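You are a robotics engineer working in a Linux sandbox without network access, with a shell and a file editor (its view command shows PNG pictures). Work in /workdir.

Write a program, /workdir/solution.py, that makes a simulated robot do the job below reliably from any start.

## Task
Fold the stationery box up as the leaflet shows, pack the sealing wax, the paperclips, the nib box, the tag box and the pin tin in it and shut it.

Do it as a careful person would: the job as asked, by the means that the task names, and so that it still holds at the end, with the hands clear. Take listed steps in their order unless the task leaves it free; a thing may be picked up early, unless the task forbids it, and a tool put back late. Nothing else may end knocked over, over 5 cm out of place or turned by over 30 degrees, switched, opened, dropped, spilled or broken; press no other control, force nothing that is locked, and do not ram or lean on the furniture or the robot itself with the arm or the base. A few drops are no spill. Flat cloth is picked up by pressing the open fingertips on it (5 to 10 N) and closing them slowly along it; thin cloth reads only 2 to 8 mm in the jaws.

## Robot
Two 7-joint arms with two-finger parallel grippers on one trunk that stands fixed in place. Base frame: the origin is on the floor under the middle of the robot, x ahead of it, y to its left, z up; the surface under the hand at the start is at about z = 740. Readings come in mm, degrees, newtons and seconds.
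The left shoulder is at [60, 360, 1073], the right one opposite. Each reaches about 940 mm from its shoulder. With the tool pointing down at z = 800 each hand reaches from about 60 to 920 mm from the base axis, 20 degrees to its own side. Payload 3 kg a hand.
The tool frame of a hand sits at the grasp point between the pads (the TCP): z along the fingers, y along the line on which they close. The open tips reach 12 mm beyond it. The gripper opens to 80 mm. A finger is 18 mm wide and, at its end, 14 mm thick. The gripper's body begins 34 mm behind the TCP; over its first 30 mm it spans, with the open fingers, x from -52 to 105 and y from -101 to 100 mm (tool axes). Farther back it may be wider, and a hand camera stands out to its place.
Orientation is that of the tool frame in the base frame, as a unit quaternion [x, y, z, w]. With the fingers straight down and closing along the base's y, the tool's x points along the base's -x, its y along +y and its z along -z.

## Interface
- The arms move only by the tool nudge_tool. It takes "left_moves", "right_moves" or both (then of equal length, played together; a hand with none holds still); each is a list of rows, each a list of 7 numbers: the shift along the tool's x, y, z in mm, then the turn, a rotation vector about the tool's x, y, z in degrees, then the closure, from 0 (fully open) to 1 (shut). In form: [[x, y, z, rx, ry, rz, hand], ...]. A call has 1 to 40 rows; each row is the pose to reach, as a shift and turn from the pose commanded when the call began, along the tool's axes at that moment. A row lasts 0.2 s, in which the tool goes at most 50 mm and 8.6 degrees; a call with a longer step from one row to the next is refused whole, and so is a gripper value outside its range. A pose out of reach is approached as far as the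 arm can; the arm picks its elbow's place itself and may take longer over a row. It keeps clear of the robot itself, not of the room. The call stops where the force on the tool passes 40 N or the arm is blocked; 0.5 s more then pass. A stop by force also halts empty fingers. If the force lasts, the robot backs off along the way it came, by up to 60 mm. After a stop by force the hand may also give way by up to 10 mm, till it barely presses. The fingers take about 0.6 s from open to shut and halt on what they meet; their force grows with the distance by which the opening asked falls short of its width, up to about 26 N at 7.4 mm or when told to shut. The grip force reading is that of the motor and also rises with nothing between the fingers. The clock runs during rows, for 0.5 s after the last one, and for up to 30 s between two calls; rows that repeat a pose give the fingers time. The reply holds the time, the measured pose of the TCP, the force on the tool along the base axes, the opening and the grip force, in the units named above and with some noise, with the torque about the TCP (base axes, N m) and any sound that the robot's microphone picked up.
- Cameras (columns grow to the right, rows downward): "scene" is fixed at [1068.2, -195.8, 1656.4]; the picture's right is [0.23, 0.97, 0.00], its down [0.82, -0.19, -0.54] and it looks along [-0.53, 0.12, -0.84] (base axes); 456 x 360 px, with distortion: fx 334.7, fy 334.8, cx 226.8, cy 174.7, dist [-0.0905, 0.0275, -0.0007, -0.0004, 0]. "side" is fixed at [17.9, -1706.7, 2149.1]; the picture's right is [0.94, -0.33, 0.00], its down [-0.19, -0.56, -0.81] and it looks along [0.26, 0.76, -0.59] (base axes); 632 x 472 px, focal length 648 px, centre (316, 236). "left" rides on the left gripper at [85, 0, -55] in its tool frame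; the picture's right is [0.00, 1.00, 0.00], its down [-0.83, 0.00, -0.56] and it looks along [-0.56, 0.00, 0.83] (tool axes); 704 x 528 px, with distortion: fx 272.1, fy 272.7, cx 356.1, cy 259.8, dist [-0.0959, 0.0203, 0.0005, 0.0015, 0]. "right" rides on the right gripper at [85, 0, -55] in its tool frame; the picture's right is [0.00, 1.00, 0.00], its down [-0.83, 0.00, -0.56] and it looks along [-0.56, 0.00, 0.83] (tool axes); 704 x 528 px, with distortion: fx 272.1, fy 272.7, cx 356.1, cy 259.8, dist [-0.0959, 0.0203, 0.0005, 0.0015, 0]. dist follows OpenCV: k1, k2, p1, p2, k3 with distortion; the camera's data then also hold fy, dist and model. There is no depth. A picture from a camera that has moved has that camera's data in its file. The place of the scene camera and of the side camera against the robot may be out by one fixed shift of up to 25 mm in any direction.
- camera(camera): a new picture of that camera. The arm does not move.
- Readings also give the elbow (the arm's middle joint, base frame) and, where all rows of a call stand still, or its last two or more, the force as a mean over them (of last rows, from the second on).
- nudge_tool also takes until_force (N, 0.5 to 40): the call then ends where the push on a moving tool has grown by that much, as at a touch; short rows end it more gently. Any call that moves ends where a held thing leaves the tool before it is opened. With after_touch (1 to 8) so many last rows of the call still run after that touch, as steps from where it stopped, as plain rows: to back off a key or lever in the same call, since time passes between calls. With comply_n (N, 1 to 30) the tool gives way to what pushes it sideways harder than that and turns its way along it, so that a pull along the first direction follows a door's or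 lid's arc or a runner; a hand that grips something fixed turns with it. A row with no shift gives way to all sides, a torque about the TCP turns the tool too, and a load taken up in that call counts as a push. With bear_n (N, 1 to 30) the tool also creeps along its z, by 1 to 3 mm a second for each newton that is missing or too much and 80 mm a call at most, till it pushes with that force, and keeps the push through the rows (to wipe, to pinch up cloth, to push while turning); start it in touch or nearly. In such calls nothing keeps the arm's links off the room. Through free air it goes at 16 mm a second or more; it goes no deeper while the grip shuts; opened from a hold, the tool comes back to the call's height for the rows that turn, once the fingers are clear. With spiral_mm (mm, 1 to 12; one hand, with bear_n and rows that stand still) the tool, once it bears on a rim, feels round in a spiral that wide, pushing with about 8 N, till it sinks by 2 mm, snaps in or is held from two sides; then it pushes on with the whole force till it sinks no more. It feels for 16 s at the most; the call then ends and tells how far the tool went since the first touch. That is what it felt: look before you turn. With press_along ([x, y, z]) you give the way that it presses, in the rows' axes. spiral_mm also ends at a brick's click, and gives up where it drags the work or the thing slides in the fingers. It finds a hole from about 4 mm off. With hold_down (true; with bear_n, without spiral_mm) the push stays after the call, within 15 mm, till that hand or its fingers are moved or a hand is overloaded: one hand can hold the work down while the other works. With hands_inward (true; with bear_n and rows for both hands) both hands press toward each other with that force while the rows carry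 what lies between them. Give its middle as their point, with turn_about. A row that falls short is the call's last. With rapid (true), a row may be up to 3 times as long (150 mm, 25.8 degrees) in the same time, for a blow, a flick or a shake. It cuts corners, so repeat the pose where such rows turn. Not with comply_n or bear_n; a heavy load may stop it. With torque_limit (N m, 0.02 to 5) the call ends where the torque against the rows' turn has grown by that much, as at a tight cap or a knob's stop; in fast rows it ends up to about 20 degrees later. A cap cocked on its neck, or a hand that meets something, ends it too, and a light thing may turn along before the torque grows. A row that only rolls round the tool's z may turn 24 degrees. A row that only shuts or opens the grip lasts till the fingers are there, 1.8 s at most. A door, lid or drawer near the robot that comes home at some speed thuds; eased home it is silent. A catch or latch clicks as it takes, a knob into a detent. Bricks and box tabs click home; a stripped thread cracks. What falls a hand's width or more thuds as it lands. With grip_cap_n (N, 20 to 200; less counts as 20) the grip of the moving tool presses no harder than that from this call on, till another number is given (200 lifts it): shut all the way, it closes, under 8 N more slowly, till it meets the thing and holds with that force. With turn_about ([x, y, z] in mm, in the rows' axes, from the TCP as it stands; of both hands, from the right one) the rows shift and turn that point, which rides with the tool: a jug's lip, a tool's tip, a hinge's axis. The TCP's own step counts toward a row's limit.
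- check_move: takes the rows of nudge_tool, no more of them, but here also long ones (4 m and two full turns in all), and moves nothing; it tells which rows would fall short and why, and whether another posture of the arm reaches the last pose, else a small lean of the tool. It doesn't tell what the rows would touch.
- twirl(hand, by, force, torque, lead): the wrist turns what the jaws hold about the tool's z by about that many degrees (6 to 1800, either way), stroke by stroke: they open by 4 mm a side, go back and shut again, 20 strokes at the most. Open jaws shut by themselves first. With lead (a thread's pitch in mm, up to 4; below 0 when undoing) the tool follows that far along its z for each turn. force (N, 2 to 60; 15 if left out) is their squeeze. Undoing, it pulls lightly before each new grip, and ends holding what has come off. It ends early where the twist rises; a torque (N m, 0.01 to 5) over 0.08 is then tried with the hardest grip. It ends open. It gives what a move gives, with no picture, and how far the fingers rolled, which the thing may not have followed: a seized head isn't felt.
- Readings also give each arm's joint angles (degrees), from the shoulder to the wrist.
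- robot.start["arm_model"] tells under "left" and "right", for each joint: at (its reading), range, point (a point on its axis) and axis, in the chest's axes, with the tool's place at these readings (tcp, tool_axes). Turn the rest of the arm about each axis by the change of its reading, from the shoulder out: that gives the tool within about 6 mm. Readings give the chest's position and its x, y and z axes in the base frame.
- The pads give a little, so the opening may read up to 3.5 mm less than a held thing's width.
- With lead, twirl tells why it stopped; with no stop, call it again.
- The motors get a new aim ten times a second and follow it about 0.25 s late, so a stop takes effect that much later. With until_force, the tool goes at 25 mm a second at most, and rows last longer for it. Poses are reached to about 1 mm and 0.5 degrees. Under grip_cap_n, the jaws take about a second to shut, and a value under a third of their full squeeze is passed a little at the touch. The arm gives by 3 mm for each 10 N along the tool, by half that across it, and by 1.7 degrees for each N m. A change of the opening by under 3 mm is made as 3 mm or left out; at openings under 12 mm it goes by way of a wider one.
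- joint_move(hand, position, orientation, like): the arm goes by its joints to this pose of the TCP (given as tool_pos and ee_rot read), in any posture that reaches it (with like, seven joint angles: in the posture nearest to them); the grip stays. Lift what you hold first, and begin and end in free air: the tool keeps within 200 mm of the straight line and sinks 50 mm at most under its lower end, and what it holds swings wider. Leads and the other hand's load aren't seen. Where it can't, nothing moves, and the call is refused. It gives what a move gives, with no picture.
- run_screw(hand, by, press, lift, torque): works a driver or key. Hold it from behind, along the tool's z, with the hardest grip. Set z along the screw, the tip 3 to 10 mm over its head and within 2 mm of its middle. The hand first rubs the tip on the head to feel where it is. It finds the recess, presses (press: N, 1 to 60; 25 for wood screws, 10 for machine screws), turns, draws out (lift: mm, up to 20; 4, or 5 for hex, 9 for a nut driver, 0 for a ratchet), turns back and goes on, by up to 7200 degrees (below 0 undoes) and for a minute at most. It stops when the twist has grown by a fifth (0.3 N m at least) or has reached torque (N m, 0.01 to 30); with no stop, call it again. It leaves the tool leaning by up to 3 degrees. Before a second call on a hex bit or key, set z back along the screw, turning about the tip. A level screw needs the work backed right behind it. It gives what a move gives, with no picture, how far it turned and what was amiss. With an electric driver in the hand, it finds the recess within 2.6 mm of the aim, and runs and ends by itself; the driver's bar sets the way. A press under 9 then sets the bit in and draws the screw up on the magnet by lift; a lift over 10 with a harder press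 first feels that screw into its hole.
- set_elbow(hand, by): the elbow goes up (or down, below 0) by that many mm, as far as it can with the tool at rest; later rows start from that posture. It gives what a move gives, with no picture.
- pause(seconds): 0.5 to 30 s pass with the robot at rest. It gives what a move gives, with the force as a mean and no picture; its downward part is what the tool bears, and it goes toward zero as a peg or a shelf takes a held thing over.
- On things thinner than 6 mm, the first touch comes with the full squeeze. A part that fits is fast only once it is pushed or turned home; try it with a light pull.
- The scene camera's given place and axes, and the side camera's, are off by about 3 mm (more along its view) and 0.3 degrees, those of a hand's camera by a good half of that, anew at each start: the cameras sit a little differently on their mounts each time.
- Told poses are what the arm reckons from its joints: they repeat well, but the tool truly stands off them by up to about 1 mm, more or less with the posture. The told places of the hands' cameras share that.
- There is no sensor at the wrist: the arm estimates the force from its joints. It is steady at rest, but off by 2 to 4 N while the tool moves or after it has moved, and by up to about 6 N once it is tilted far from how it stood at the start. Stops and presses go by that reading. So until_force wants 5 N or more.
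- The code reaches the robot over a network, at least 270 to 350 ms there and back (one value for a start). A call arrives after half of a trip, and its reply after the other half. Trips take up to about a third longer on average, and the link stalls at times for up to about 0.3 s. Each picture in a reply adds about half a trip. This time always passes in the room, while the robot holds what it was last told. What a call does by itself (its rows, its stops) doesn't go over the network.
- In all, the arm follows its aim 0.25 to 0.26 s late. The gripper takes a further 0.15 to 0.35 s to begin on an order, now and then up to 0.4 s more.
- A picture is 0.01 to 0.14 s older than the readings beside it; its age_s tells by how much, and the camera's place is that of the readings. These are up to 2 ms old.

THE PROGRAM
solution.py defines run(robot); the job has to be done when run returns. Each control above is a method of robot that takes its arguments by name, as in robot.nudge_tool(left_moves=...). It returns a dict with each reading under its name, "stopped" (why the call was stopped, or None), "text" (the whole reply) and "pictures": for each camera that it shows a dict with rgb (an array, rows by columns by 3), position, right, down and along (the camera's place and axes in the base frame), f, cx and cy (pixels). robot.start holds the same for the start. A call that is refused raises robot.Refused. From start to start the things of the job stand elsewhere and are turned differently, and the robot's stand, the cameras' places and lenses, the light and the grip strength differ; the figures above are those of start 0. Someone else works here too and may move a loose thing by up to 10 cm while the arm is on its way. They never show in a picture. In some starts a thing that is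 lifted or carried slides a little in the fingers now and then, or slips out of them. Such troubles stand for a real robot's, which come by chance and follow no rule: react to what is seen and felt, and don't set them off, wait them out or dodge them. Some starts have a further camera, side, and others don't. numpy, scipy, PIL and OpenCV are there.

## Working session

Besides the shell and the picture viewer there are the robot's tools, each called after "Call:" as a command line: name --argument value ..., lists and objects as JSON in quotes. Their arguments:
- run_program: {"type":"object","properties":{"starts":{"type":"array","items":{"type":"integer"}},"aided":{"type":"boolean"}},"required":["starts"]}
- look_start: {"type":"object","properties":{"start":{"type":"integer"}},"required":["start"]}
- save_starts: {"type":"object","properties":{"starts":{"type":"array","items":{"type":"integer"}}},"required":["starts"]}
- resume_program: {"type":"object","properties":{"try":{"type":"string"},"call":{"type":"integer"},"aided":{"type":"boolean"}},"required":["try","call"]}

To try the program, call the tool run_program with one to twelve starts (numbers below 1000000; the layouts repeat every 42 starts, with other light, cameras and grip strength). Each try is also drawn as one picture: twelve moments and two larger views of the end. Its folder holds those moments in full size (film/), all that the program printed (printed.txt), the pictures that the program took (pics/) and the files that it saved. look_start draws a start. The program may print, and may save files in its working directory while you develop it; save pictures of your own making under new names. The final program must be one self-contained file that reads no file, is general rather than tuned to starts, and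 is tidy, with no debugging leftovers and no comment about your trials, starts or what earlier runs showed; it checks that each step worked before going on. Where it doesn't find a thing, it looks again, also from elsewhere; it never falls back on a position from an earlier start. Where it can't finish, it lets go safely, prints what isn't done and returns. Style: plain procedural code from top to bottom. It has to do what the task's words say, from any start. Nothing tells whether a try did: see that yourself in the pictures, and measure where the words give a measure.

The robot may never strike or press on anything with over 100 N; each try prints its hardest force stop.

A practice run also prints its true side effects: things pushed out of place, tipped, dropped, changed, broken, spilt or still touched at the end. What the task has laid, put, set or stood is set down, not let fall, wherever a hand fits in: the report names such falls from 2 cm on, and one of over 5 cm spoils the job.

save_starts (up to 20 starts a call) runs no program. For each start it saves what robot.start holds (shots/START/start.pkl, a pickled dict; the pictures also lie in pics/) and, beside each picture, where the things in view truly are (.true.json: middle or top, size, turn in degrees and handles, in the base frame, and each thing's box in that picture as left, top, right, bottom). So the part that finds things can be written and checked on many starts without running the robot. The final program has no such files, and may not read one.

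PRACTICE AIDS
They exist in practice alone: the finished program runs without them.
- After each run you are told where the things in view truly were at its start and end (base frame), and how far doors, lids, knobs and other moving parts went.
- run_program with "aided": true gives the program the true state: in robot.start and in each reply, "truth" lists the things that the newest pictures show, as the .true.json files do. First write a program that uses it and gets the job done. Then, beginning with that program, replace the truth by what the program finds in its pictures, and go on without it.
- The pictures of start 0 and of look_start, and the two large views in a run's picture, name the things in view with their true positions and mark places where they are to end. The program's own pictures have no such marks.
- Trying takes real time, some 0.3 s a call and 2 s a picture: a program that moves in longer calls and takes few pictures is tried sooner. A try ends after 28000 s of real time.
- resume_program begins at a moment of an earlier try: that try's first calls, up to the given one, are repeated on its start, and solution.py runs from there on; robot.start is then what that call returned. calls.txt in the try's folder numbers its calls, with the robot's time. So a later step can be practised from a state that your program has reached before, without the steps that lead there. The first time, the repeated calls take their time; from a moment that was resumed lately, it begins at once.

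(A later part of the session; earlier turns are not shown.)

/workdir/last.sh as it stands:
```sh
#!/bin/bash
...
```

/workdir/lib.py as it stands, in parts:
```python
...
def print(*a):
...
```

```bash
cd /workdir; ./last.sh | sed 's/err \[0.0 0.0 0.0\] //; s/,tilt0//'
```

```text
/workdir/runs/013_start0
6.9 hold | l tip [-0.0 165.0 4.5] F [-9.4 2.6 24.7] w 72.0 | box=[556.0, -35.0, 742.0],-8.0
11.1 hover | r tip [-162.1 -1.3 2.6] F [1.8 -0.0 -0.6] w 0.0 | box=[556.0, -35.0, 742.0],-8.0
13.2 edge | r tip [-155.0 -2.2 2.8] F [-6.4 -2.6 3.4] w 0.0 | box=[558.0, -35.0, 742.0],-8.0
15.9 up | r tip [-143.4 -3.0 31.2] F [-7.4 -3.7 -2.1] w 0.0 | box=[568.0, -34.0, 760.0],-6.0,tilt9 bw=2 l=7 lbe=2 ls=10 rbe=2
18.0 off | r tip [-151.1 0.1 5.8] F [2.5 1.4 -0.3] w 0.0 | box=[568.0, -35.0, 742.0],-6.0 bw=-0 lbe=1 rbe=1
19.9 edge | r tip [-142.9 -0.4 4.9] F [-5.0 -1.8 -0.9] w 0.0 | box=[570.0, -35.0, 742.0],-6.0 lbe=1 rbe=1
22.8 up | r tip [-100.6 -1.0 31.8] F [2.0 0.4 -1.5] w 0.0 | box=[570.0, -35.0, 742.0],-6.0 lbe=1 ls=0 rbe=1
22.8 holder | l tip [-1.1 163.8 4.5] err [5.8 0.1 0.0] F [3.5 0.1 25.4] w 71.4 | box=[570.0, -35.0, 742.0],-6.0 lbe=1 ls=0 rbe=1
25.3 over 110 | r tip [-99.1 -0.3 39.7] err [-0.2 1.1 -0.2] F [0.5 0.1 -1.4] w 0.0 | box=[570.0, -35.0, 742.0],-6.0 lbe=1 ls=0 rbe=1
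27.4 released | box=[570.0, -35.0, 742.0],-6.0 lbe=1 ls=0 rbe=1
30.1 over 118 | r tip [-94.6 -1.3 38.1] err [-0.7 0.1 0.2] F [2.6 -1.1 0.9] w 0.0 | box=[570.0, -35.0, 742.0],-6.0 lbe=1 ls=0 rbe=1
32.3 released | box=[570.0, -35.0, 742.0],-6.0 lbe=1 ls=0 rbe=1
35.1 over 126 | r tip [-89.7 -1.2 35.7] err [-0.4 0.1 0.4] F [1.1 0.0 -1.4] w 0.0 | box=[570.0, -35.0, 742.0],-6.0 lbe=1 ls=0 rbe=1
37.3 released | box=[570.0, -35.0, 742.0],-6.0 lbe=1 ls=0 rbe=1
40.4 over 134 | r tip [-84.4 -0.5 32.4] err [0.7 0.8 0.4] F [0.8 0.5 0.0] w 0.0 | box=[570.0, -35.0, 742.0],-6.0 lbe=1 ls=0 rbe=1
42.6 released | box=[570.0, -35.0, 742.0],-6.0 lbe=1 ls=0 rbe=1
   seen box=[570.0, -35.0, 742.0],-6.0 lbe=1 ls=0 rbe=1
49.2 hover | r tip [161.9 -1.3 2.9] F [0.5 -1.3 0.6] w 0.0 | box=[570.0, -35.0, 742.0],-6.0 lbe=1 rbe=1
51.6 edge | r tip [155.8 -2.1 3.1] F [6.2 -1.6 0.5] w 0.0 | box=[568.0, -35.0, 742.0],-6.0 lbe=1 rbe=1
54.3 up | r tip [149.0 -2.1 34.6] F [11.3 1.2 -3.1] w 0.0 | box=[563.0, -33.0, 764.0],-7.0,tilt11 bw=2 l=9 lbe=2 rbe=2 rs=9
56.2 off | r tip [152.6 -0.1 3.8] F [3.0 0.4 -0.7] w 0.0 | box=[563.0, -35.0, 742.0],-7.0 bw=-1 l=1 lbe=1 rbe=1
58.2 edge | r tip [150.4 0.1 4.5] F [5.2 0.6 -1.8] w 0.0 | box=[563.0, -35.0, 742.0],-7.0 bw=-1 l=1 lbe=1 rbe=1 rs=2
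61.2 up | r tip [140.4 -1.2 39.9] F [13.2 -1.5 -3.0] w 0.0 | box=[555.0, -33.0, 766.0],-9.0,tilt12 bw=2 l=10 lbe=2 rbe=1 rs=15
61.2 holder | l tip [-0.4 162.8 4.7] err [1.2 -1.0 0.2] F [-6.8 -1.7 25.6] w 72.3 | box=[555.0, -33.0, 766.0],-9.0,tilt12 bw=2 l=10 lbe=2 rbe=1 rs=15
64.6 over 125 | r tip [84.8 -0.6 35.7] err [-4.9 0.7 0.0] F [2.7 -0.5 0.0] w 0.0 | box=[546.0, -35.0, 742.0],-11.0 lbe=1 rbe=1 rs=16
66.7 released | box=[547.0, -35.0, 742.0],-11.0 lbe=1 rbe=1 rs=16
   seen box=[547.0, -35.0, 742.0],-11.0 lbe=1 rbe=1 rs=16
76.1 ear -1 -1 | r tip [-79.3 -78.1 26.4] err [0.1 0.2 0.4] F [1.4 -0.4 -1.0] w 0.0 | box=[547.0, -35.0, 742.0],-11.0
79.5 released | box=[547.0, -35.0, 742.0],-11.0 rbe=1
   seen box=[547.0, -35.0, 742.0],-11.0 rbe=1
87.6 ear 1 -1 | r tip [79.1 -77.9 25.8] err [-0.4 0.4 -0.2] F [0.8 0.2 -0.3] w 0.0 | box=[547.0, -35.0, 742.0],-11.0 rs=16
90.1 released | box=[547.0, -35.0, 742.0],-11.0 rbe=1
   seen box=[547.0, -35.0, 742.0],-11.0 rbe=1
106.9 ear -1 1 | l tip [-79.0 78.2 26.1] err [0.5 -0.1 0.1] F [1.5 1.4 1.4] w 0.0 | box=[547.0, -34.0, 742.0],-11.0 lbe=1
109.5 released | box=[547.0, -34.0, 742.0],-11.0 lbe=1
   seen box=[547.0, -34.0, 742.0],-11.0 lbe=1
117.5 ear 1 1 | l tip [80.1 78.1 25.8] err [0.6 -0.2 -0.2] F [-0.1 -0.6 0.5] w 0.0 | box=[547.0, -34.0, 742.0],-11.0 rbe=1 rs=16
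120.0 released | box=[547.0, -34.0, 742.0],-11.0 rbe=1
   seen box=[547.0, -34.0, 742.0],-11.0 rbe=1
   seen box=[547.0, -34.0, 742.0],-11.0 rbe=1 rs=16
```

```bash
cd /workdir && ls && cat lib.py && cat exp.py && cat mk.sh last.sh
```

```text
exp.py
geo.py
last.sh
lib.py
mk.sh
mont.py
pics
runs
shots
solution.py
start0
summ.py
import numpy as np, cv2, json
from scipy.spatial.transform import Rotation as Rot
S={}
def print(*a):
    with open('log.txt','a') as f: f.write(' '.join(map(str,a))+'\n')
DOWN=np.diag([-1.,1,-1])
def rx(a): return Rot.from_euler('x',a,degrees=True).as_matrix()
def ry(a): return Rot.from_euler('y',a,degrees=True).as_matrix()
def rz(a): return Rot.from_euler('z',a,degrees=True).as_matrix()
def V(*a): return np.array(a,float)
def meas(h): return np.array(S['r'][h+'_tool_pos'],float), Rot.from_quat(S['r'][h+'_ee_rot']).as_matrix()
def force(h): return np.array(S['r'][h+'_force'],float)
def sync(h): S['cmd'][h]=meas(h)
def begin(robot):
    S['robot']=robot; S['r']=robot.start
    if 'left_tool_pos' not in S['r']: S['r']=robot.pause(seconds=0.5)
    S['cmd']={h:meas(h) for h in('left','right')}
    S['g']={h:(1. if S['r'][h+'_grip_width']<2 else round(1-S['r'][h+'_grip_width']/80,3)) for h in('left','right')}
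    S['truth']={}; keep(robot.start)
def keep(r):
    for t in r.get('truth',[]) or []: S['truth'][t['name'].replace('stationery box ','')]=t
def rows_of(h,path,step,turn):
    p0,R0=S['cmd'][h]; out=[]
    for p,R,*g in path:
        w=Rot.from_matrix(R@R0.T).as_rotvec()
        n=int(max(1,np.ceil(np.linalg.norm(p-p0)/step),np.ceil(np.degrees(np.linalg.norm(w))/turn)))
        gg=g[0] if g else (out[-1][2] if out else S['g'][h])
        out+=[(p0+(p-p0)*k/n,Rot.from_rotvec(w*k/n).as_matrix()@R0,gg) for k in range(1,n+1)]
        p0,R0=p,R
    return out
def move(paths,step=40,turn=7.5,settle=0,**kw):
    rows={h:rows_of(h,p,step,turn) for h,p in paths.items()}
    n=max(len(v) for v in rows.values())+settle
    for v in rows.values(): v+=[v[-1]]*(n-len(v))
    for a in range(0,n,40):
        args={}
        for h,v in rows.items():
            p0,R0=S['cmd'][h]
            args[h+'_moves']=[[*map(float,R0.T@(p-p0)),*map(float,Rot.from_matrix(R0.T@R).as_rotvec(degrees=True)),float(g)] for p,R,g in v[a:a+40]]
        r=S['r']=S['robot'].nudge_tool(**args,**kw)
        for h,v in rows.items():
            p,R,g=v[a:a+40][-1]; S['cmd'][h]=(p,R); S['g'][h]=g
            if r['stopped'] or 'bear_n' in kw: sync(h)
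        extra=[l for l in r['text'].split('\n') if l.split(':')[0] not in KNOWN]
        if extra: print('   !',r['t'],[e.split('; the commanded')[0][:200] for e in extra])
        if r['stopped']: return r['stopped']
KNOWN={h+k for h in('left','right') for k in('_tool_pos','_ee_rot','_force','_still pressing with','_mean force','_moment','_grip_width','_grip_force','_joint angles','_elbow'," joints allow a turn about the tool's z of")}|{'t','chest position','chest axes'}
def snap(c):
    r=S['robot'].camera(camera=c); keep(r); S['last_truth']=r.get('truth'); return r['pictures'][c]
def angles(tr=None):
    tr=tr if tr is not None else S['r'].get('truth',[])
    o=[]
    for t in tr or []:
        n=t['name'].replace('stationery box ','')
        if 'now' in t and abs(t['now'])>=0.5: o.append(''.join(w[0] for w in n.split())+('p' if n=='lid flap' else '')+f"={t['now']:.0f}")
        elif n=='stationery box': o.append(f"box={t['centre']},{t['yaw']},tilt{t['tilt']}")
    return ' '.join(sorted(o))
def setbox(x,y,yaw): S['B']=(V(x,y,740),rz(yaw))
def W(p): return S['B'][0]+S['B'][1]@np.array(p,float)
def tip(p,R,off=(0,0,12)):
    R=S['B'][1]@R
    return W(p)-R@np.array(off,float),R
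def show(tag,*hs):
    s=f"{S['r']['t']:.1f} {tag}"
    for h in hs:
        p,R=meas(h); c,B=S['B']
        s+=f" | {h[0]} tip {np.round(B.T@(p+12*R[:,2]-c),1)} err {np.round(B.T@(p-S['cmd'][h][0]),1)} F {np.round(B.T@force(h),1)} w {S['r'][h+'_grip_width']}"
    print(s,'|',angles())
np.set_printoptions(suppress=True,linewidth=200,formatter={'float_kind':lambda x:f'{x:.1f}'})
def along(h,d): return [float(x) for x in S['cmd'][h][1].T@S['B'][1]@np.array(d,float)]
def where(h,off=(0,0,12)):
    p,R=meas(h); return S['B'][1].T@(p+R@np.array(off,float)-S['B'][0])
def unit(a): return V(np.cos(np.radians(a)),np.sin(np.radians(a)),0)
UP=V(0,0,1)
def frame(x,y,yaw):
    B=rz(yaw); s=1 if B[1,1]>0 else -1
    S['B']=(V(x,y,740),B@np.diag([s,1,1.])); S['s']=s
    S['L'],S['F']=('left','right') if s>0 else ('right','left')
def tip(p,R,off=(0,0,12)):
    return W(np.array(p,float)-R@np.array(off,float)),S['B'][1]@R@np.diag([1,S['s'],1.])
def where(h,off=(0,0,12)):
    p,R=meas(h); return S['B'][1].T@(p+R@(np.array(off,float)*V(1,S['s'],1))-S['B'][0])
def true_frame():
    tr={t['name'].replace('stationery box ',''):t for t in S['r']['truth']}
    c=np.array(tr['stationery box']['centre'][:2]); y0=tr['stationery box']['yaw']
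    P={'back wall':(0,81.5),'front wall':(0,-81.5),'left side':(-96.5,0),'right side':(96.5,0)}
    a=[(0,0)]+[P[n] for n in P if n in tr]; b=[c]+[tr[n]['pivot'][:2] for n in P if n in tr]
    a=np.array(a,float);b=np.array(b,float);a0=a-a.mean(0);b0=b-b.mean(0)
    yaw=np.degrees(np.arctan2((a0[:,0]*b0[:,1]-a0[:,1]*b0[:,0]).sum(),(a0*b0).sum())) if len(a)>2 else y0
    c=b.mean(0)-rz(yaw)[:2,:2]@a.mean(0)
    frame(c[0],c[1],yaw)
def go(paths,**kw):
    r=move(paths,settle=1,**kw)
    for h in paths: sync(h)
    return r
def rise(h,z):
    p,R=S['cmd'][h]; return (V(p[0],p[1],max(p[2],740+z)),R)
def fly(h,pose,g,z=110):
    return [rise(h,z),(V(*pose[0][:2],max(pose[0][2],740+z)),pose[1],g),(*pose,g)]
def hold(h,n=25):
    move({h:[S['cmd'][h]]*7},bear_n=n,hold_down=True,press_along=along(h,(0,0,-1)))
def lowest(R,u,w=0):
    c=[V(x,y,12) for x in(-9,9) for y in(-14-w/2,14+w/2)]
    return max(c,key=lambda o:(R@o)@(u-UP))
def lift_flat(h,hinge,u,L,R,first=40,last=60):
    off=lowest(R,u); edge=hinge-u*L
    def arc(a0,a1,n):
        q=where(h,off); f=lambda a:L*(-u*np.cos(np.radians(a))+UP*np.sin(np.radians(a)))
        return [tip(q+f(a)-f(a0),R,off) for a in np.linspace(a0,a1,n+1)[1:]]
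    go({h:[tip(edge-3*u+0.3*UP,R,off)]},step=10); show('hover',h)
    move({h:[S['cmd'][h]]*6},bear_n=8,press_along=along(h,u)); show('edge',h)
    shift=(where(h,off)-edge)@u
    move({h:arc(0,first,9)},bear_n=8,press_along=along(h,u-0.2*UP)); show('up',h)
    z=where(h,off)[2]; out=edge+(shift-6)*u
    go({h:[tip(out+z*UP,R,off),tip(out+4*UP,R,off),tip(out+5*u+1.5*UP,R,off)]},step=15); show('off',h)
    move({h:[S['cmd'][h]]*5},bear_n=6,press_along=along(h,u)); show('edge',h)
    move({h:arc(12,last,10)},bear_n=6,press_along=along(h,u-0.4*UP)); show('up',h)
    return shift
def push_over(h,hinge,u,r,R,a0,a1):
    off=lowest(R,u)
    path=[]
    for a in np.linspace(a0,a1,int((a1-a0)/10)+2):
        c,s=np.cos(np.radians(a)),np.sin(np.radians(a))
        path.append(tip(hinge+1.4*UP+r*(-u*c+UP*s)+1.4*(-u*s-UP*c),R,off))
    move({h:path},step=10,settle=2); show(f'over {a1}',h)
    go({h:[tip(hinge-5*u+r*0.8*UP,R,off),tip(hinge-30*u+(r+10)*UP,R,off)]},step=15); show('released')
def fold_ear(h,sx,sy,a1):
    R=DOWN; hinge=V(96.5*sx,78.1*sy,14); path=[]
    for a in np.linspace(-8,a1,16):
        c,s=np.cos(np.radians(a)),np.sin(np.radians(a))
        d=V(-sx*s,sy*c,0); n=V(sx*c,sy*s,0)
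        r=np.interp(a,[80,100],[48,30])
        corner=V(sx*np.interp(a,[80,100],[-9,9]),-sy*22,0)
        path.append(tip(hinge+r*d+1.4*n-corner,R))
    go({h:fly(h,path[0],1,75)})
    move({h:path},step=10,settle=2); show(f'ear {sx} {sy}',h)
    go({h:path[-2:7:-2]+[(path[7][0]+60*UP,path[7][1])]},step=20); show('released')
def fold_ear(h,sx,sy,a1,lean=22):
    R=DOWN; path=[]
    up=V(sx*np.sin(np.radians(lean)),0,np.cos(np.radians(lean))); inn=V(-sx*up[2],0,sx*up[0])
    hinge=V(96.5*sx,78.1*sy,1.4)
    for a in np.linspace(-15,a1,16):
        c,s=np.cos(np.radians(a)),np.sin(np.radians(a))
        d=inn*s+V(0,sy*c,0); n=-inn*c+V(0,sy*s,0)
        r=np.interp(a,[75,105],[42,28])
        q=hinge+np.interp(a,[75,105],[42,30])*up+r*d+1.4*n
        corner=V(sx*np.interp(a,[75,105],[-9,9]),-sy*19,0)
        q=q-corner; q[2]=26
        path.append(tip(q,R))
    go({h:fly(h,path[0],1,85)})
    move({h:path},step=10,settle=2); show(f'ear {sx} {sy}',h)
    go({h:path[-2:6:-2]+[(path[6][0]+55*UP,path[6][1])]},step=20); show('released')
def look(c):
    snap(c); print('   seen',angles(S['last_truth']))
def run(robot):
    begin(robot); true_frame(); L,F=S['L'],S['F']
    RL=rx(-15)@rz(-90)@DOWN; RF=rx(15)@rz(90)@DOWN
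    go({L:fly(L,tip((0,165,9),RL),0.1),F:fly(F,tip((-165,0,100),RF),1)})
    hold(L); show('hold',L)
    for sx in(-1,1):
        u=V(-sx,0,0); hinge=V(96.5*sx,-10,0)
        go({F:fly(F,tip(hinge-55*u+12*UP,RF,lowest(RF,u)),1)})
        snap(F); true_frame()
        lift_flat(F,hinge,u,48.5,RF); true_frame(); show('holder',L)
        a0=75
        for a in ((110,118,126,134) if sx<0 else (125,)):
            push_over(F,hinge,u,38,RF,a0,a); a0=80
        look(F)
    for sx in(-1,1):
        true_frame(); fold_ear(F,sx,-1,135); look(F)
    go({F:fly(F,tip((0,-160,9),RF),0.1),L:[rise(L,100)]}); hold(F,12)
    for sx in(-1,1):
        true_frame(); fold_ear(L,sx,1,135); look(L)
    go({L:[rise(L,150)],F:[rise(F,150)]})
    look('scene')
#!/bin/bash
cat lib.py ${1:-exp.py} > solution.py
#!/bin/bash
d=$(ls -d /workdir/runs/* | sort -V | tail -1); echo $d; cat $d/log.txt
```

View /workdir/start0/pics/000_scene.png

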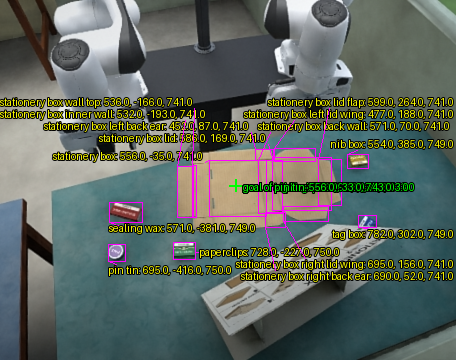

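```bash
cd /workdir && ls start0/pics pics runs runs/013_start0 && python3 -c "
import json
d=json.load(open('shots/0/pics/000_scene.true.json'))
for t in d if isinstance(d,list) else d.get('things',d): print(t)
" ; cat geo.py
```

```text
pics:
a.png
b.png
m0.png
m1.png
m2.png
m3.png

runs:
004_start0
005_start0
006_start0
007_start0
008_start0
009_start0
010_start0
011_start0
012_start0
013_start0

runs/013_start0:
calls.txt
film
film.png
log.txt
pics
printed.txt
solution.py

start0/pics:
000_left.json
000_left.png
000_right.json
000_right.png
000_scene.json
000_scene.png
000_side.json
000_side.png
{'name': 'stationery box', 'centre': [556.0, -35.0, 741.0], 'size': [193.0, 163.0, 3.0], 'yaw': -8.0, 'tilt': 0, 'foot_top_z': [740.0, 743.0], 'box': [209, 160, 266, 216]}
{'name': 'sealing wax', 'centre': [571.0, -381.0, 749.0], 'size': [90.0, 40.0, 18.0], 'yaw': -118.0, 'tilt': 0, 'foot_top_z': [740.0, 758.0], 'box': [109, 202, 142, 222]}
{'name': 'stationery box inside', 'top': [556.0, -33.0, 743.0], 'size': [166.0, 126.0], 'yaw': -8.0}
{'name': 'paperclips', 'centre': [728.0, -227.0, 750.0], 'size': [60.0, 40.0, 20.0], 'yaw': -100.0, 'tilt': 0, 'foot_top_z': [740.0, 760.0], 'box': [173, 242, 195, 259]}
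{'name': 'nib box', 'centre': [554.0, 385.0, 749.0], 'size': [55.0, 36.0, 18.0], 'yaw': 87.0, 'tilt': 0, 'foot_top_z': [740.0, 758.0], 'box': [347, 154, 368, 168]}
{'name': 'tag box', 'centre': [782.0, 302.0, 749.0], 'size': [70.0, 38.0, 18.0], 'yaw': -51.0, 'tilt': 0, 'foot_top_z': [740.0, 758.0], 'box': [358, 215, 376, 227]}
{'name': 'pin tin', 'centre': [695.0, -416.0, 750.0], 'size': [44.0, 44.0, 20.0], 'yaw': -120.0, 'tilt': 0, 'foot_top_z': [740.0, 760.0], 'box': [108, 244, 125, 261]}
{'name': 'stationery box lid', 'centre': [586.0, 169.0, 741.0], 'moves': 'turns', 'axis': [0.99, -0.15, 0.0], 'pivot': [574.0, 94.0, 741.0], 'now': 0.0, 'shut_open': [90.0, 0.0], 'box': [272, 157, 331, 210]}
{'name': 'stationery box back wall', 'centre': [571.0, 70.0, 741.0], 'moves': 'turns', 'axis': [0.99, -0.15, 0.0], 'pivot': [567.0, 46.0, 741.0], 'now': -0.0, 'shut_open': [90.0, 0.0], 'box': [258, 160, 282, 213]}
{'name': 'stationery box left lid wing', 'centre': [477.0, 188.0, 741.0], 'handles': [[465.0, 201.0, 741.0]], 'moves': 'turns', 'axis': [0.15, 0.99, 0.0], 'pivot': [494.0, 183.0, 741.0], 'now': 0.0, 'shut_open': [90.0, 0.0], 'box': [274, 148, 315, 161]}
{'name': 'stationery box left back ear', 'centre': [452.0, 87.0, 741.0], 'handles': [[464.0, 106.0, 741.0]], 'moves': 'turns', 'axis': [0.99, -0.15, 0.0], 'pivot': [447.0, 60.0, 741.0], 'now': 0.0, 'shut_open': [90.0, 0.0], 'box': [255, 149, 273, 160]}
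{'name': 'stationery box inner wall', 'centre': [532.0, -193.0, 741.0], 'handles': [[530.0, -209.0, 741.0]], 'moves': 'turns', 'axis': [-0.99, 0.15, 0.0], 'pivot': [536.0, -170.0, 741.0], 'now': 0.0, 'shut_open': [90.0, 0.0], 'box': [177, 166, 193, 217]}
{'name': 'stationery box lid flap', 'centre': [599.0, 264.0, 741.0], 'handles': [[601.0, 277.0, 741.0]], 'moves': 'turns', 'axis': [0.99, -0.15, 0.0], 'pivot': [597.0, 245.0, 741.0], 'now': 0.0, 'shut_open': [90.0, 0.0], 'box': [318, 159, 341, 205]}
{'name': 'stationery box wall top', 'centre': [536.0, -166.0, 741.0], 'moves': 'turns', 'axis': [-0.99, 0.15, 0.0], 'pivot': [537.0, -163.0, 741.0], 'now': -0.0, 'shut_open': [90.0, 0.0], 'box': [192, 165, 196, 217]}
{'name': 'stationery box right lid wing', 'centre': [695.0, 156.0, 741.0], 'handles': [[710.0, 165.0, 741.0]], 'moves': 'turns', 'axis': [-0.15, -0.99, 0.0], 'pivot': [677.0, 156.0, 741.0], 'now': 0.0, 'shut_open': [90.0, 0.0], 'box': [283, 206, 328, 221]}
{'name': 'stationery box right back ear', 'centre': [690.0, 52.0, 741.0], 'handles': [[689.0, 73.0, 741.0]], 'moves': 'turns', 'axis': [0.99, -0.15, 0.0], 'pivot': [687.0, 25.0, 741.0], 'now': 0.0, 'shut_open': [90.0, 0.0], 'box': [265, 212, 285, 227]}
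import json,glob,numpy as np,cv2,collections
A=collections.defaultdict(lambda:collections.defaultdict(list))
for s in range(46):
    T={}
    for f in glob.glob(f'shots/{s}/pics/*.true.json'):
        for t in json.load(open(f))['things']: T[t['name']]=t
    b=T['stationery box']; c=np.array(b['centre'])
    ax=[t for n,t in T.items() if n in('stationery box lid','stationery box back wall')]
    far=[t for n,t in T.items() if n in('stationery box lid',)]
    yaw=np.radians(b['yaw'])
    if far:
        d=np.array(far[0]['centre'])-c; yaw=np.arctan2(d[1],d[0])-np.pi/2
    R=np.array([[np.cos(yaw),-np.sin(yaw),0],[np.sin(yaw),np.cos(yaw),0],[0,0,1]])
    for n,t in T.items():
        if 'pivot' in t:
            for k in('centre','pivot'): A[n][k].append(R.T@(np.array(t[k])-c))
            A[n]['axis'].append(R.T@np.array(t['axis']))
            if 'handles' in t: A[n]['h'].append(R.T@(np.array(t['handles'][0])-c))
for n in A: print(n[15:].ljust(16),len(A[n]['axis']),{k:np.round(np.mean(v,0),1).tolist() for k,v in A[n].items()})
def proj(cam,P):
    d=P-np.array(cam['position']); x=d@np.array(cam['right']);y=d@np.array(cam['down']);z=d@np.array(cam['along'])
    x=x/z;y=y/z
    k1,k2,p1,p2,k3=cam.get('dist',[0]*5); r2=x*x+y*y; f=1+k1*r2+k2*r2**2
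    return (x*f+2*p1*x*y+p2*(r2+2*x*x))*cam['f']+cam['cx'],(y*f+p1*(r2+2*y*y)+2*p2*x*y)*cam.get('fy',cam['f'])+cam['cy']
yaw=np.radians(-8.4);c=np.array([555.7,-34.7,742.8]);S=2.6
v,u=np.meshgrid(np.arange(-200*S,350*S)/S,np.arange(-170*S,170*S)/S)
P=c+u[...,None]*np.array([np.cos(yaw),np.sin(yaw),0])+v[...,None]*np.array([-np.sin(yaw),np.cos(yaw),0])
cam=json.load(open('runs/005_start0/pics/017_left.json'));im=cv2.imread('runs/005_start0/pics/017_left.png')
mx,my=proj(cam,P);o=cv2.remap(im,mx.astype('f4'),my.astype('f4'),cv2.INTER_CUBIC)
for k in range(-200,350,50): cv2.line(o,(int((k+200)*S),0),(int((k+200)*S),15),(0,0,255));cv2.putText(o,str(k),(int((k+200)*S),28),0,.5,(0,0,255))
for k in range(-150,170,50): cv2.line(o,(0,int((k+170)*S)),(15,int((k+170)*S)),(0,0,255));cv2.putText(o,str(k),(16,int((k+170)*S)),0,.5,(0,0,255))
cv2.imwrite('pics/a.png',o)
```

```bash
cd /workdir && ls runs/005_start0/pics | head -60 && cat runs/011_start0/log.txt && cat runs/011_start0/solution.py | tail -30
```

```text
000_left.json
000_left.png
000_right.json
000_right.png
000_scene.json
000_scene.png
000_side.json
000_side.png
002_left.json
002_left.png
004_left.json
004_left.png
007_left.json
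007_left.png
009_left.json
009_left.png
012_left.json
012_left.png
014_left.json
014_left.png
017_left.json
017_left.png
4.0 above | l tip [45.2 60.3 12.1] err [0.2 0.3 0.1] F [-1.8 1.4 1.6] w 64.0 | r tip [-162.0 -31.4 123.7] err [-0.0 0.0 0.1] F [1.7 0.4 -1.0] w 0.0 | box=[556.0, -35.0, 741.0],-8.0,tilt0
6.5 press | l tip [45.5 60.0 5.6] err [0.0 0.0 0.0] F [-7.8 2.8 24.7] w 64.3 | box=[556.0, -35.0, 741.0],-8.0,tilt0
8.5 W above | l tip [45.8 59.9 5.6] err [0.3 -0.1 0.0] F [-5.9 2.0 24.2] w 64.3 | r tip [-159.8 -31.4 15.8] err [-0.8 0.1 0.2] F [1.7 0.4 -1.2] w 0.0 | box=[556.0, -35.0, 741.0],-8.0,tilt0
10.6 W hover | r tip [-157.3 -31.3 3.8] err [-0.4 0.2 -0.1] F [1.4 0.0 -0.5] w 0.0 | box=[557.0, -35.0, 741.0],-8.0,tilt0
12.7 W edge | l tip [48.0 60.2 5.4] err [2.4 0.2 -0.2] F [-1.1 0.4 23.6] w 64.3 | r tip [-149.2 -32.0 4.2] err [0.0 0.0 0.0] F [-7.8 -3.5 4.4] w 0.0 | box=[559.0, -35.0, 741.0],-8.0,tilt0
15.5 up | l tip [49.0 60.5 5.5] err [3.5 0.5 -0.1] F [0.5 -0.4 24.3] w 64.3 | r tip [-139.8 -31.9 30.7] err [0.0 0.0 0.0] F [-4.1 -1.4 -3.0] w 0.0 | box=[560.0, -36.0, 741.0],-8.0,tilt0 ls=31 rbe=1
17.6 off | l tip [49.0 60.5 5.5] err [3.5 0.5 -0.1] F [0.1 -0.5 24.9] w 64.3 | r tip [-157.9 -30.7 10.3] err [0.0 0.0 0.0] F [2.8 -1.1 -1.3] w 0.0 | box=[560.0, -36.0, 741.0],-8.0,tilt0 ls=9 rbe=1
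21.1 W edge | l tip [49.2 60.5 5.5] err [3.7 0.5 -0.1] F [1.0 -0.7 24.4] w 64.3 | r tip [-147.1 -31.3 4.1] err [0.0 0.0 0.0] F [-6.4 -0.4 0.3] w 0.0 | box=[561.0, -36.0, 741.0],-8.0,tilt0 ls=11 rbe=1
24.0 up | l tip [49.8 60.2 5.4] err [4.2 0.2 -0.2] F [2.0 -1.1 24.2] w 64.0 | r tip [-124.6 -31.7 37.4] err [0.0 0.0 0.0] F [-1.8 -0.7 -2.8] w 0.0 | box=[561.0, -36.0, 741.0],-7.0,tilt0 ls=59 rbe=1
26.3 push 75 | r tip [-111.5 -31.5 41.6] err [0.7 -0.1 2.2] F [-4.2 -0.3 3.1] w 0.0 | box=[561.0, -36.0, 741.0],-7.0,tilt0 ls=76 rbe=1
28.2 back | box=[561.0, -36.0, 741.0],-7.0,tilt0 ls=37 rbe=1
30.5 push 90 | r tip [-101.9 -30.4 49.6] err [0.9 1.0 8.6] F [-2.7 -2.1 19.3] w 0.0 | box=[561.0, -36.0, 741.0],-7.0,tilt0 ls=86 rbe=1
32.4 back | box=[561.0, -36.0, 741.0],-7.0,tilt0 ls=43 rbe=1
35.0 push 105 | r tip [-95.0 -31.3 40.0] err [-1.4 0.2 -0.2] F [-2.8 -0.0 -0.8] w 0.0 | box=[561.0, -36.0, 741.0],-7.0,tilt0 ls=98 rbe=1
37.1 back | box=[561.0, -36.0, 741.0],-7.0,tilt0 ls=49 rbe=1
39.9 push 112 | r tip [-90.7 -31.8 39.6] err [-1.4 -0.4 0.7] F [-3.6 1.5 -1.4] w 0.0 | box=[561.0, -36.0, 741.0],-7.0,tilt0 ls=104 rbe=1
42.0 back | box=[561.0, -36.0, 741.0],-7.0,tilt0 ls=54 rbe=1
44.9 push 120 | r tip [-85.6 -31.8 37.7] err [-0.9 -0.3 0.8] F [-0.5 0.1 0.3] w 0.0 | box=[561.0, -36.0, 741.0],-7.0,tilt0 ls=113 rbe=1
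47.0 back | box=[561.0, -36.0, 741.0],-7.0,tilt0 ls=59 rbe=1
50.1 push 130 | r tip [-81.9 -30.9 33.0] err [-2.4 0.6 -0.5] F [-4.0 1.8 -0.3] w 0.0 | box=[561.0, -36.0, 741.0],-7.0,tilt0 ls=122 rbe=1
52.5 back | box=[561.0, -36.0, 741.0],-7.0,tilt0 ls=65 rbe=1
74.0 wait | box=[561.0, -36.0, 741.0],-7.0,tilt0 ls=65 rbe=1
def run(robot):
    begin(robot); setbox(555.7,-34.7,-8.3)
    H,Wk='left','right'
    RH=rx(-20)@rz(-90)@DOWN
    RW=rx(15)@DOWN
    Y=-45
    off=(-9,-14,12)
    move({H:[(*tip((45,60,12),RH),0.2)],Wk:[(*tip((-153,Y,120),RW,off),1)]},settle=2); show('above',H,Wk)
    move({H:[S['cmd'][H]]*8},bear_n=25,hold_down=True,press_along=along(H,(0,0,-1))); show('press',H)
    move({Wk:[tip((-150,Y,12),RW,off)]},settle=2); show('W above',H,Wk)
    snap('right')
    move({Wk:[tip((-148,Y,0.3),RW,off)]},settle=2); show('W hover',Wk)
    def arc(a0,a1,n):
        q=where(Wk,off); f=lambda a:V(-48.5*np.cos(np.radians(a)),0,48.5*np.sin(np.radians(a)))
        return [tip(q+f(a)-f(a0),RW,off) for a in np.linspace(a0,a1,n+1)[1:]]
    move({Wk:[S['cmd'][Wk]]*6},bear_n=8,press_along=along(Wk,(1,0,0))); show('W edge',H,Wk)
    move({Wk:arc(0,36,9)},bear_n=8,press_along=along(Wk,(1,0,0))); show('up',H,Wk)
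    q=where(Wk,off)
    move({Wk:[tip((-152,Y,q[2]),RW,off),tip((-152,Y,5),RW,off)]},step=15,settle=1); sync(Wk); show('off',H,Wk)
    move({Wk:[tip((-145,Y,1),RW,off)]},step=15,settle=1)
    move({Wk:[S['cmd'][Wk]]*6},bear_n=6,press_along=along(Wk,(1,0,0))); show('W edge',H,Wk)
    move({Wk:arc(10,60,10)},bear_n=6,press_along=along(Wk,(1,0,-0.4))); show('up',H,Wk)
    snap('right')
    x0=-96.5+4
    for a in (75,90,105,112,120,130):
        q=np.radians(a)
        move({Wk:[tip((x0-36*np.cos(q)-1.4*np.sin(q),Y,1.4+36*np.sin(q)-1.4*np.cos(q)),RW,off)]},step=8,settle=2); show(f'push {a}',Wk)
        move({Wk:[tip((-135,Y,28),RW,off)]},step=15,settle=2); sync(Wk); show('back')
    snap('right')
    S['r']=robot.pause(seconds=20); show('wait')
```

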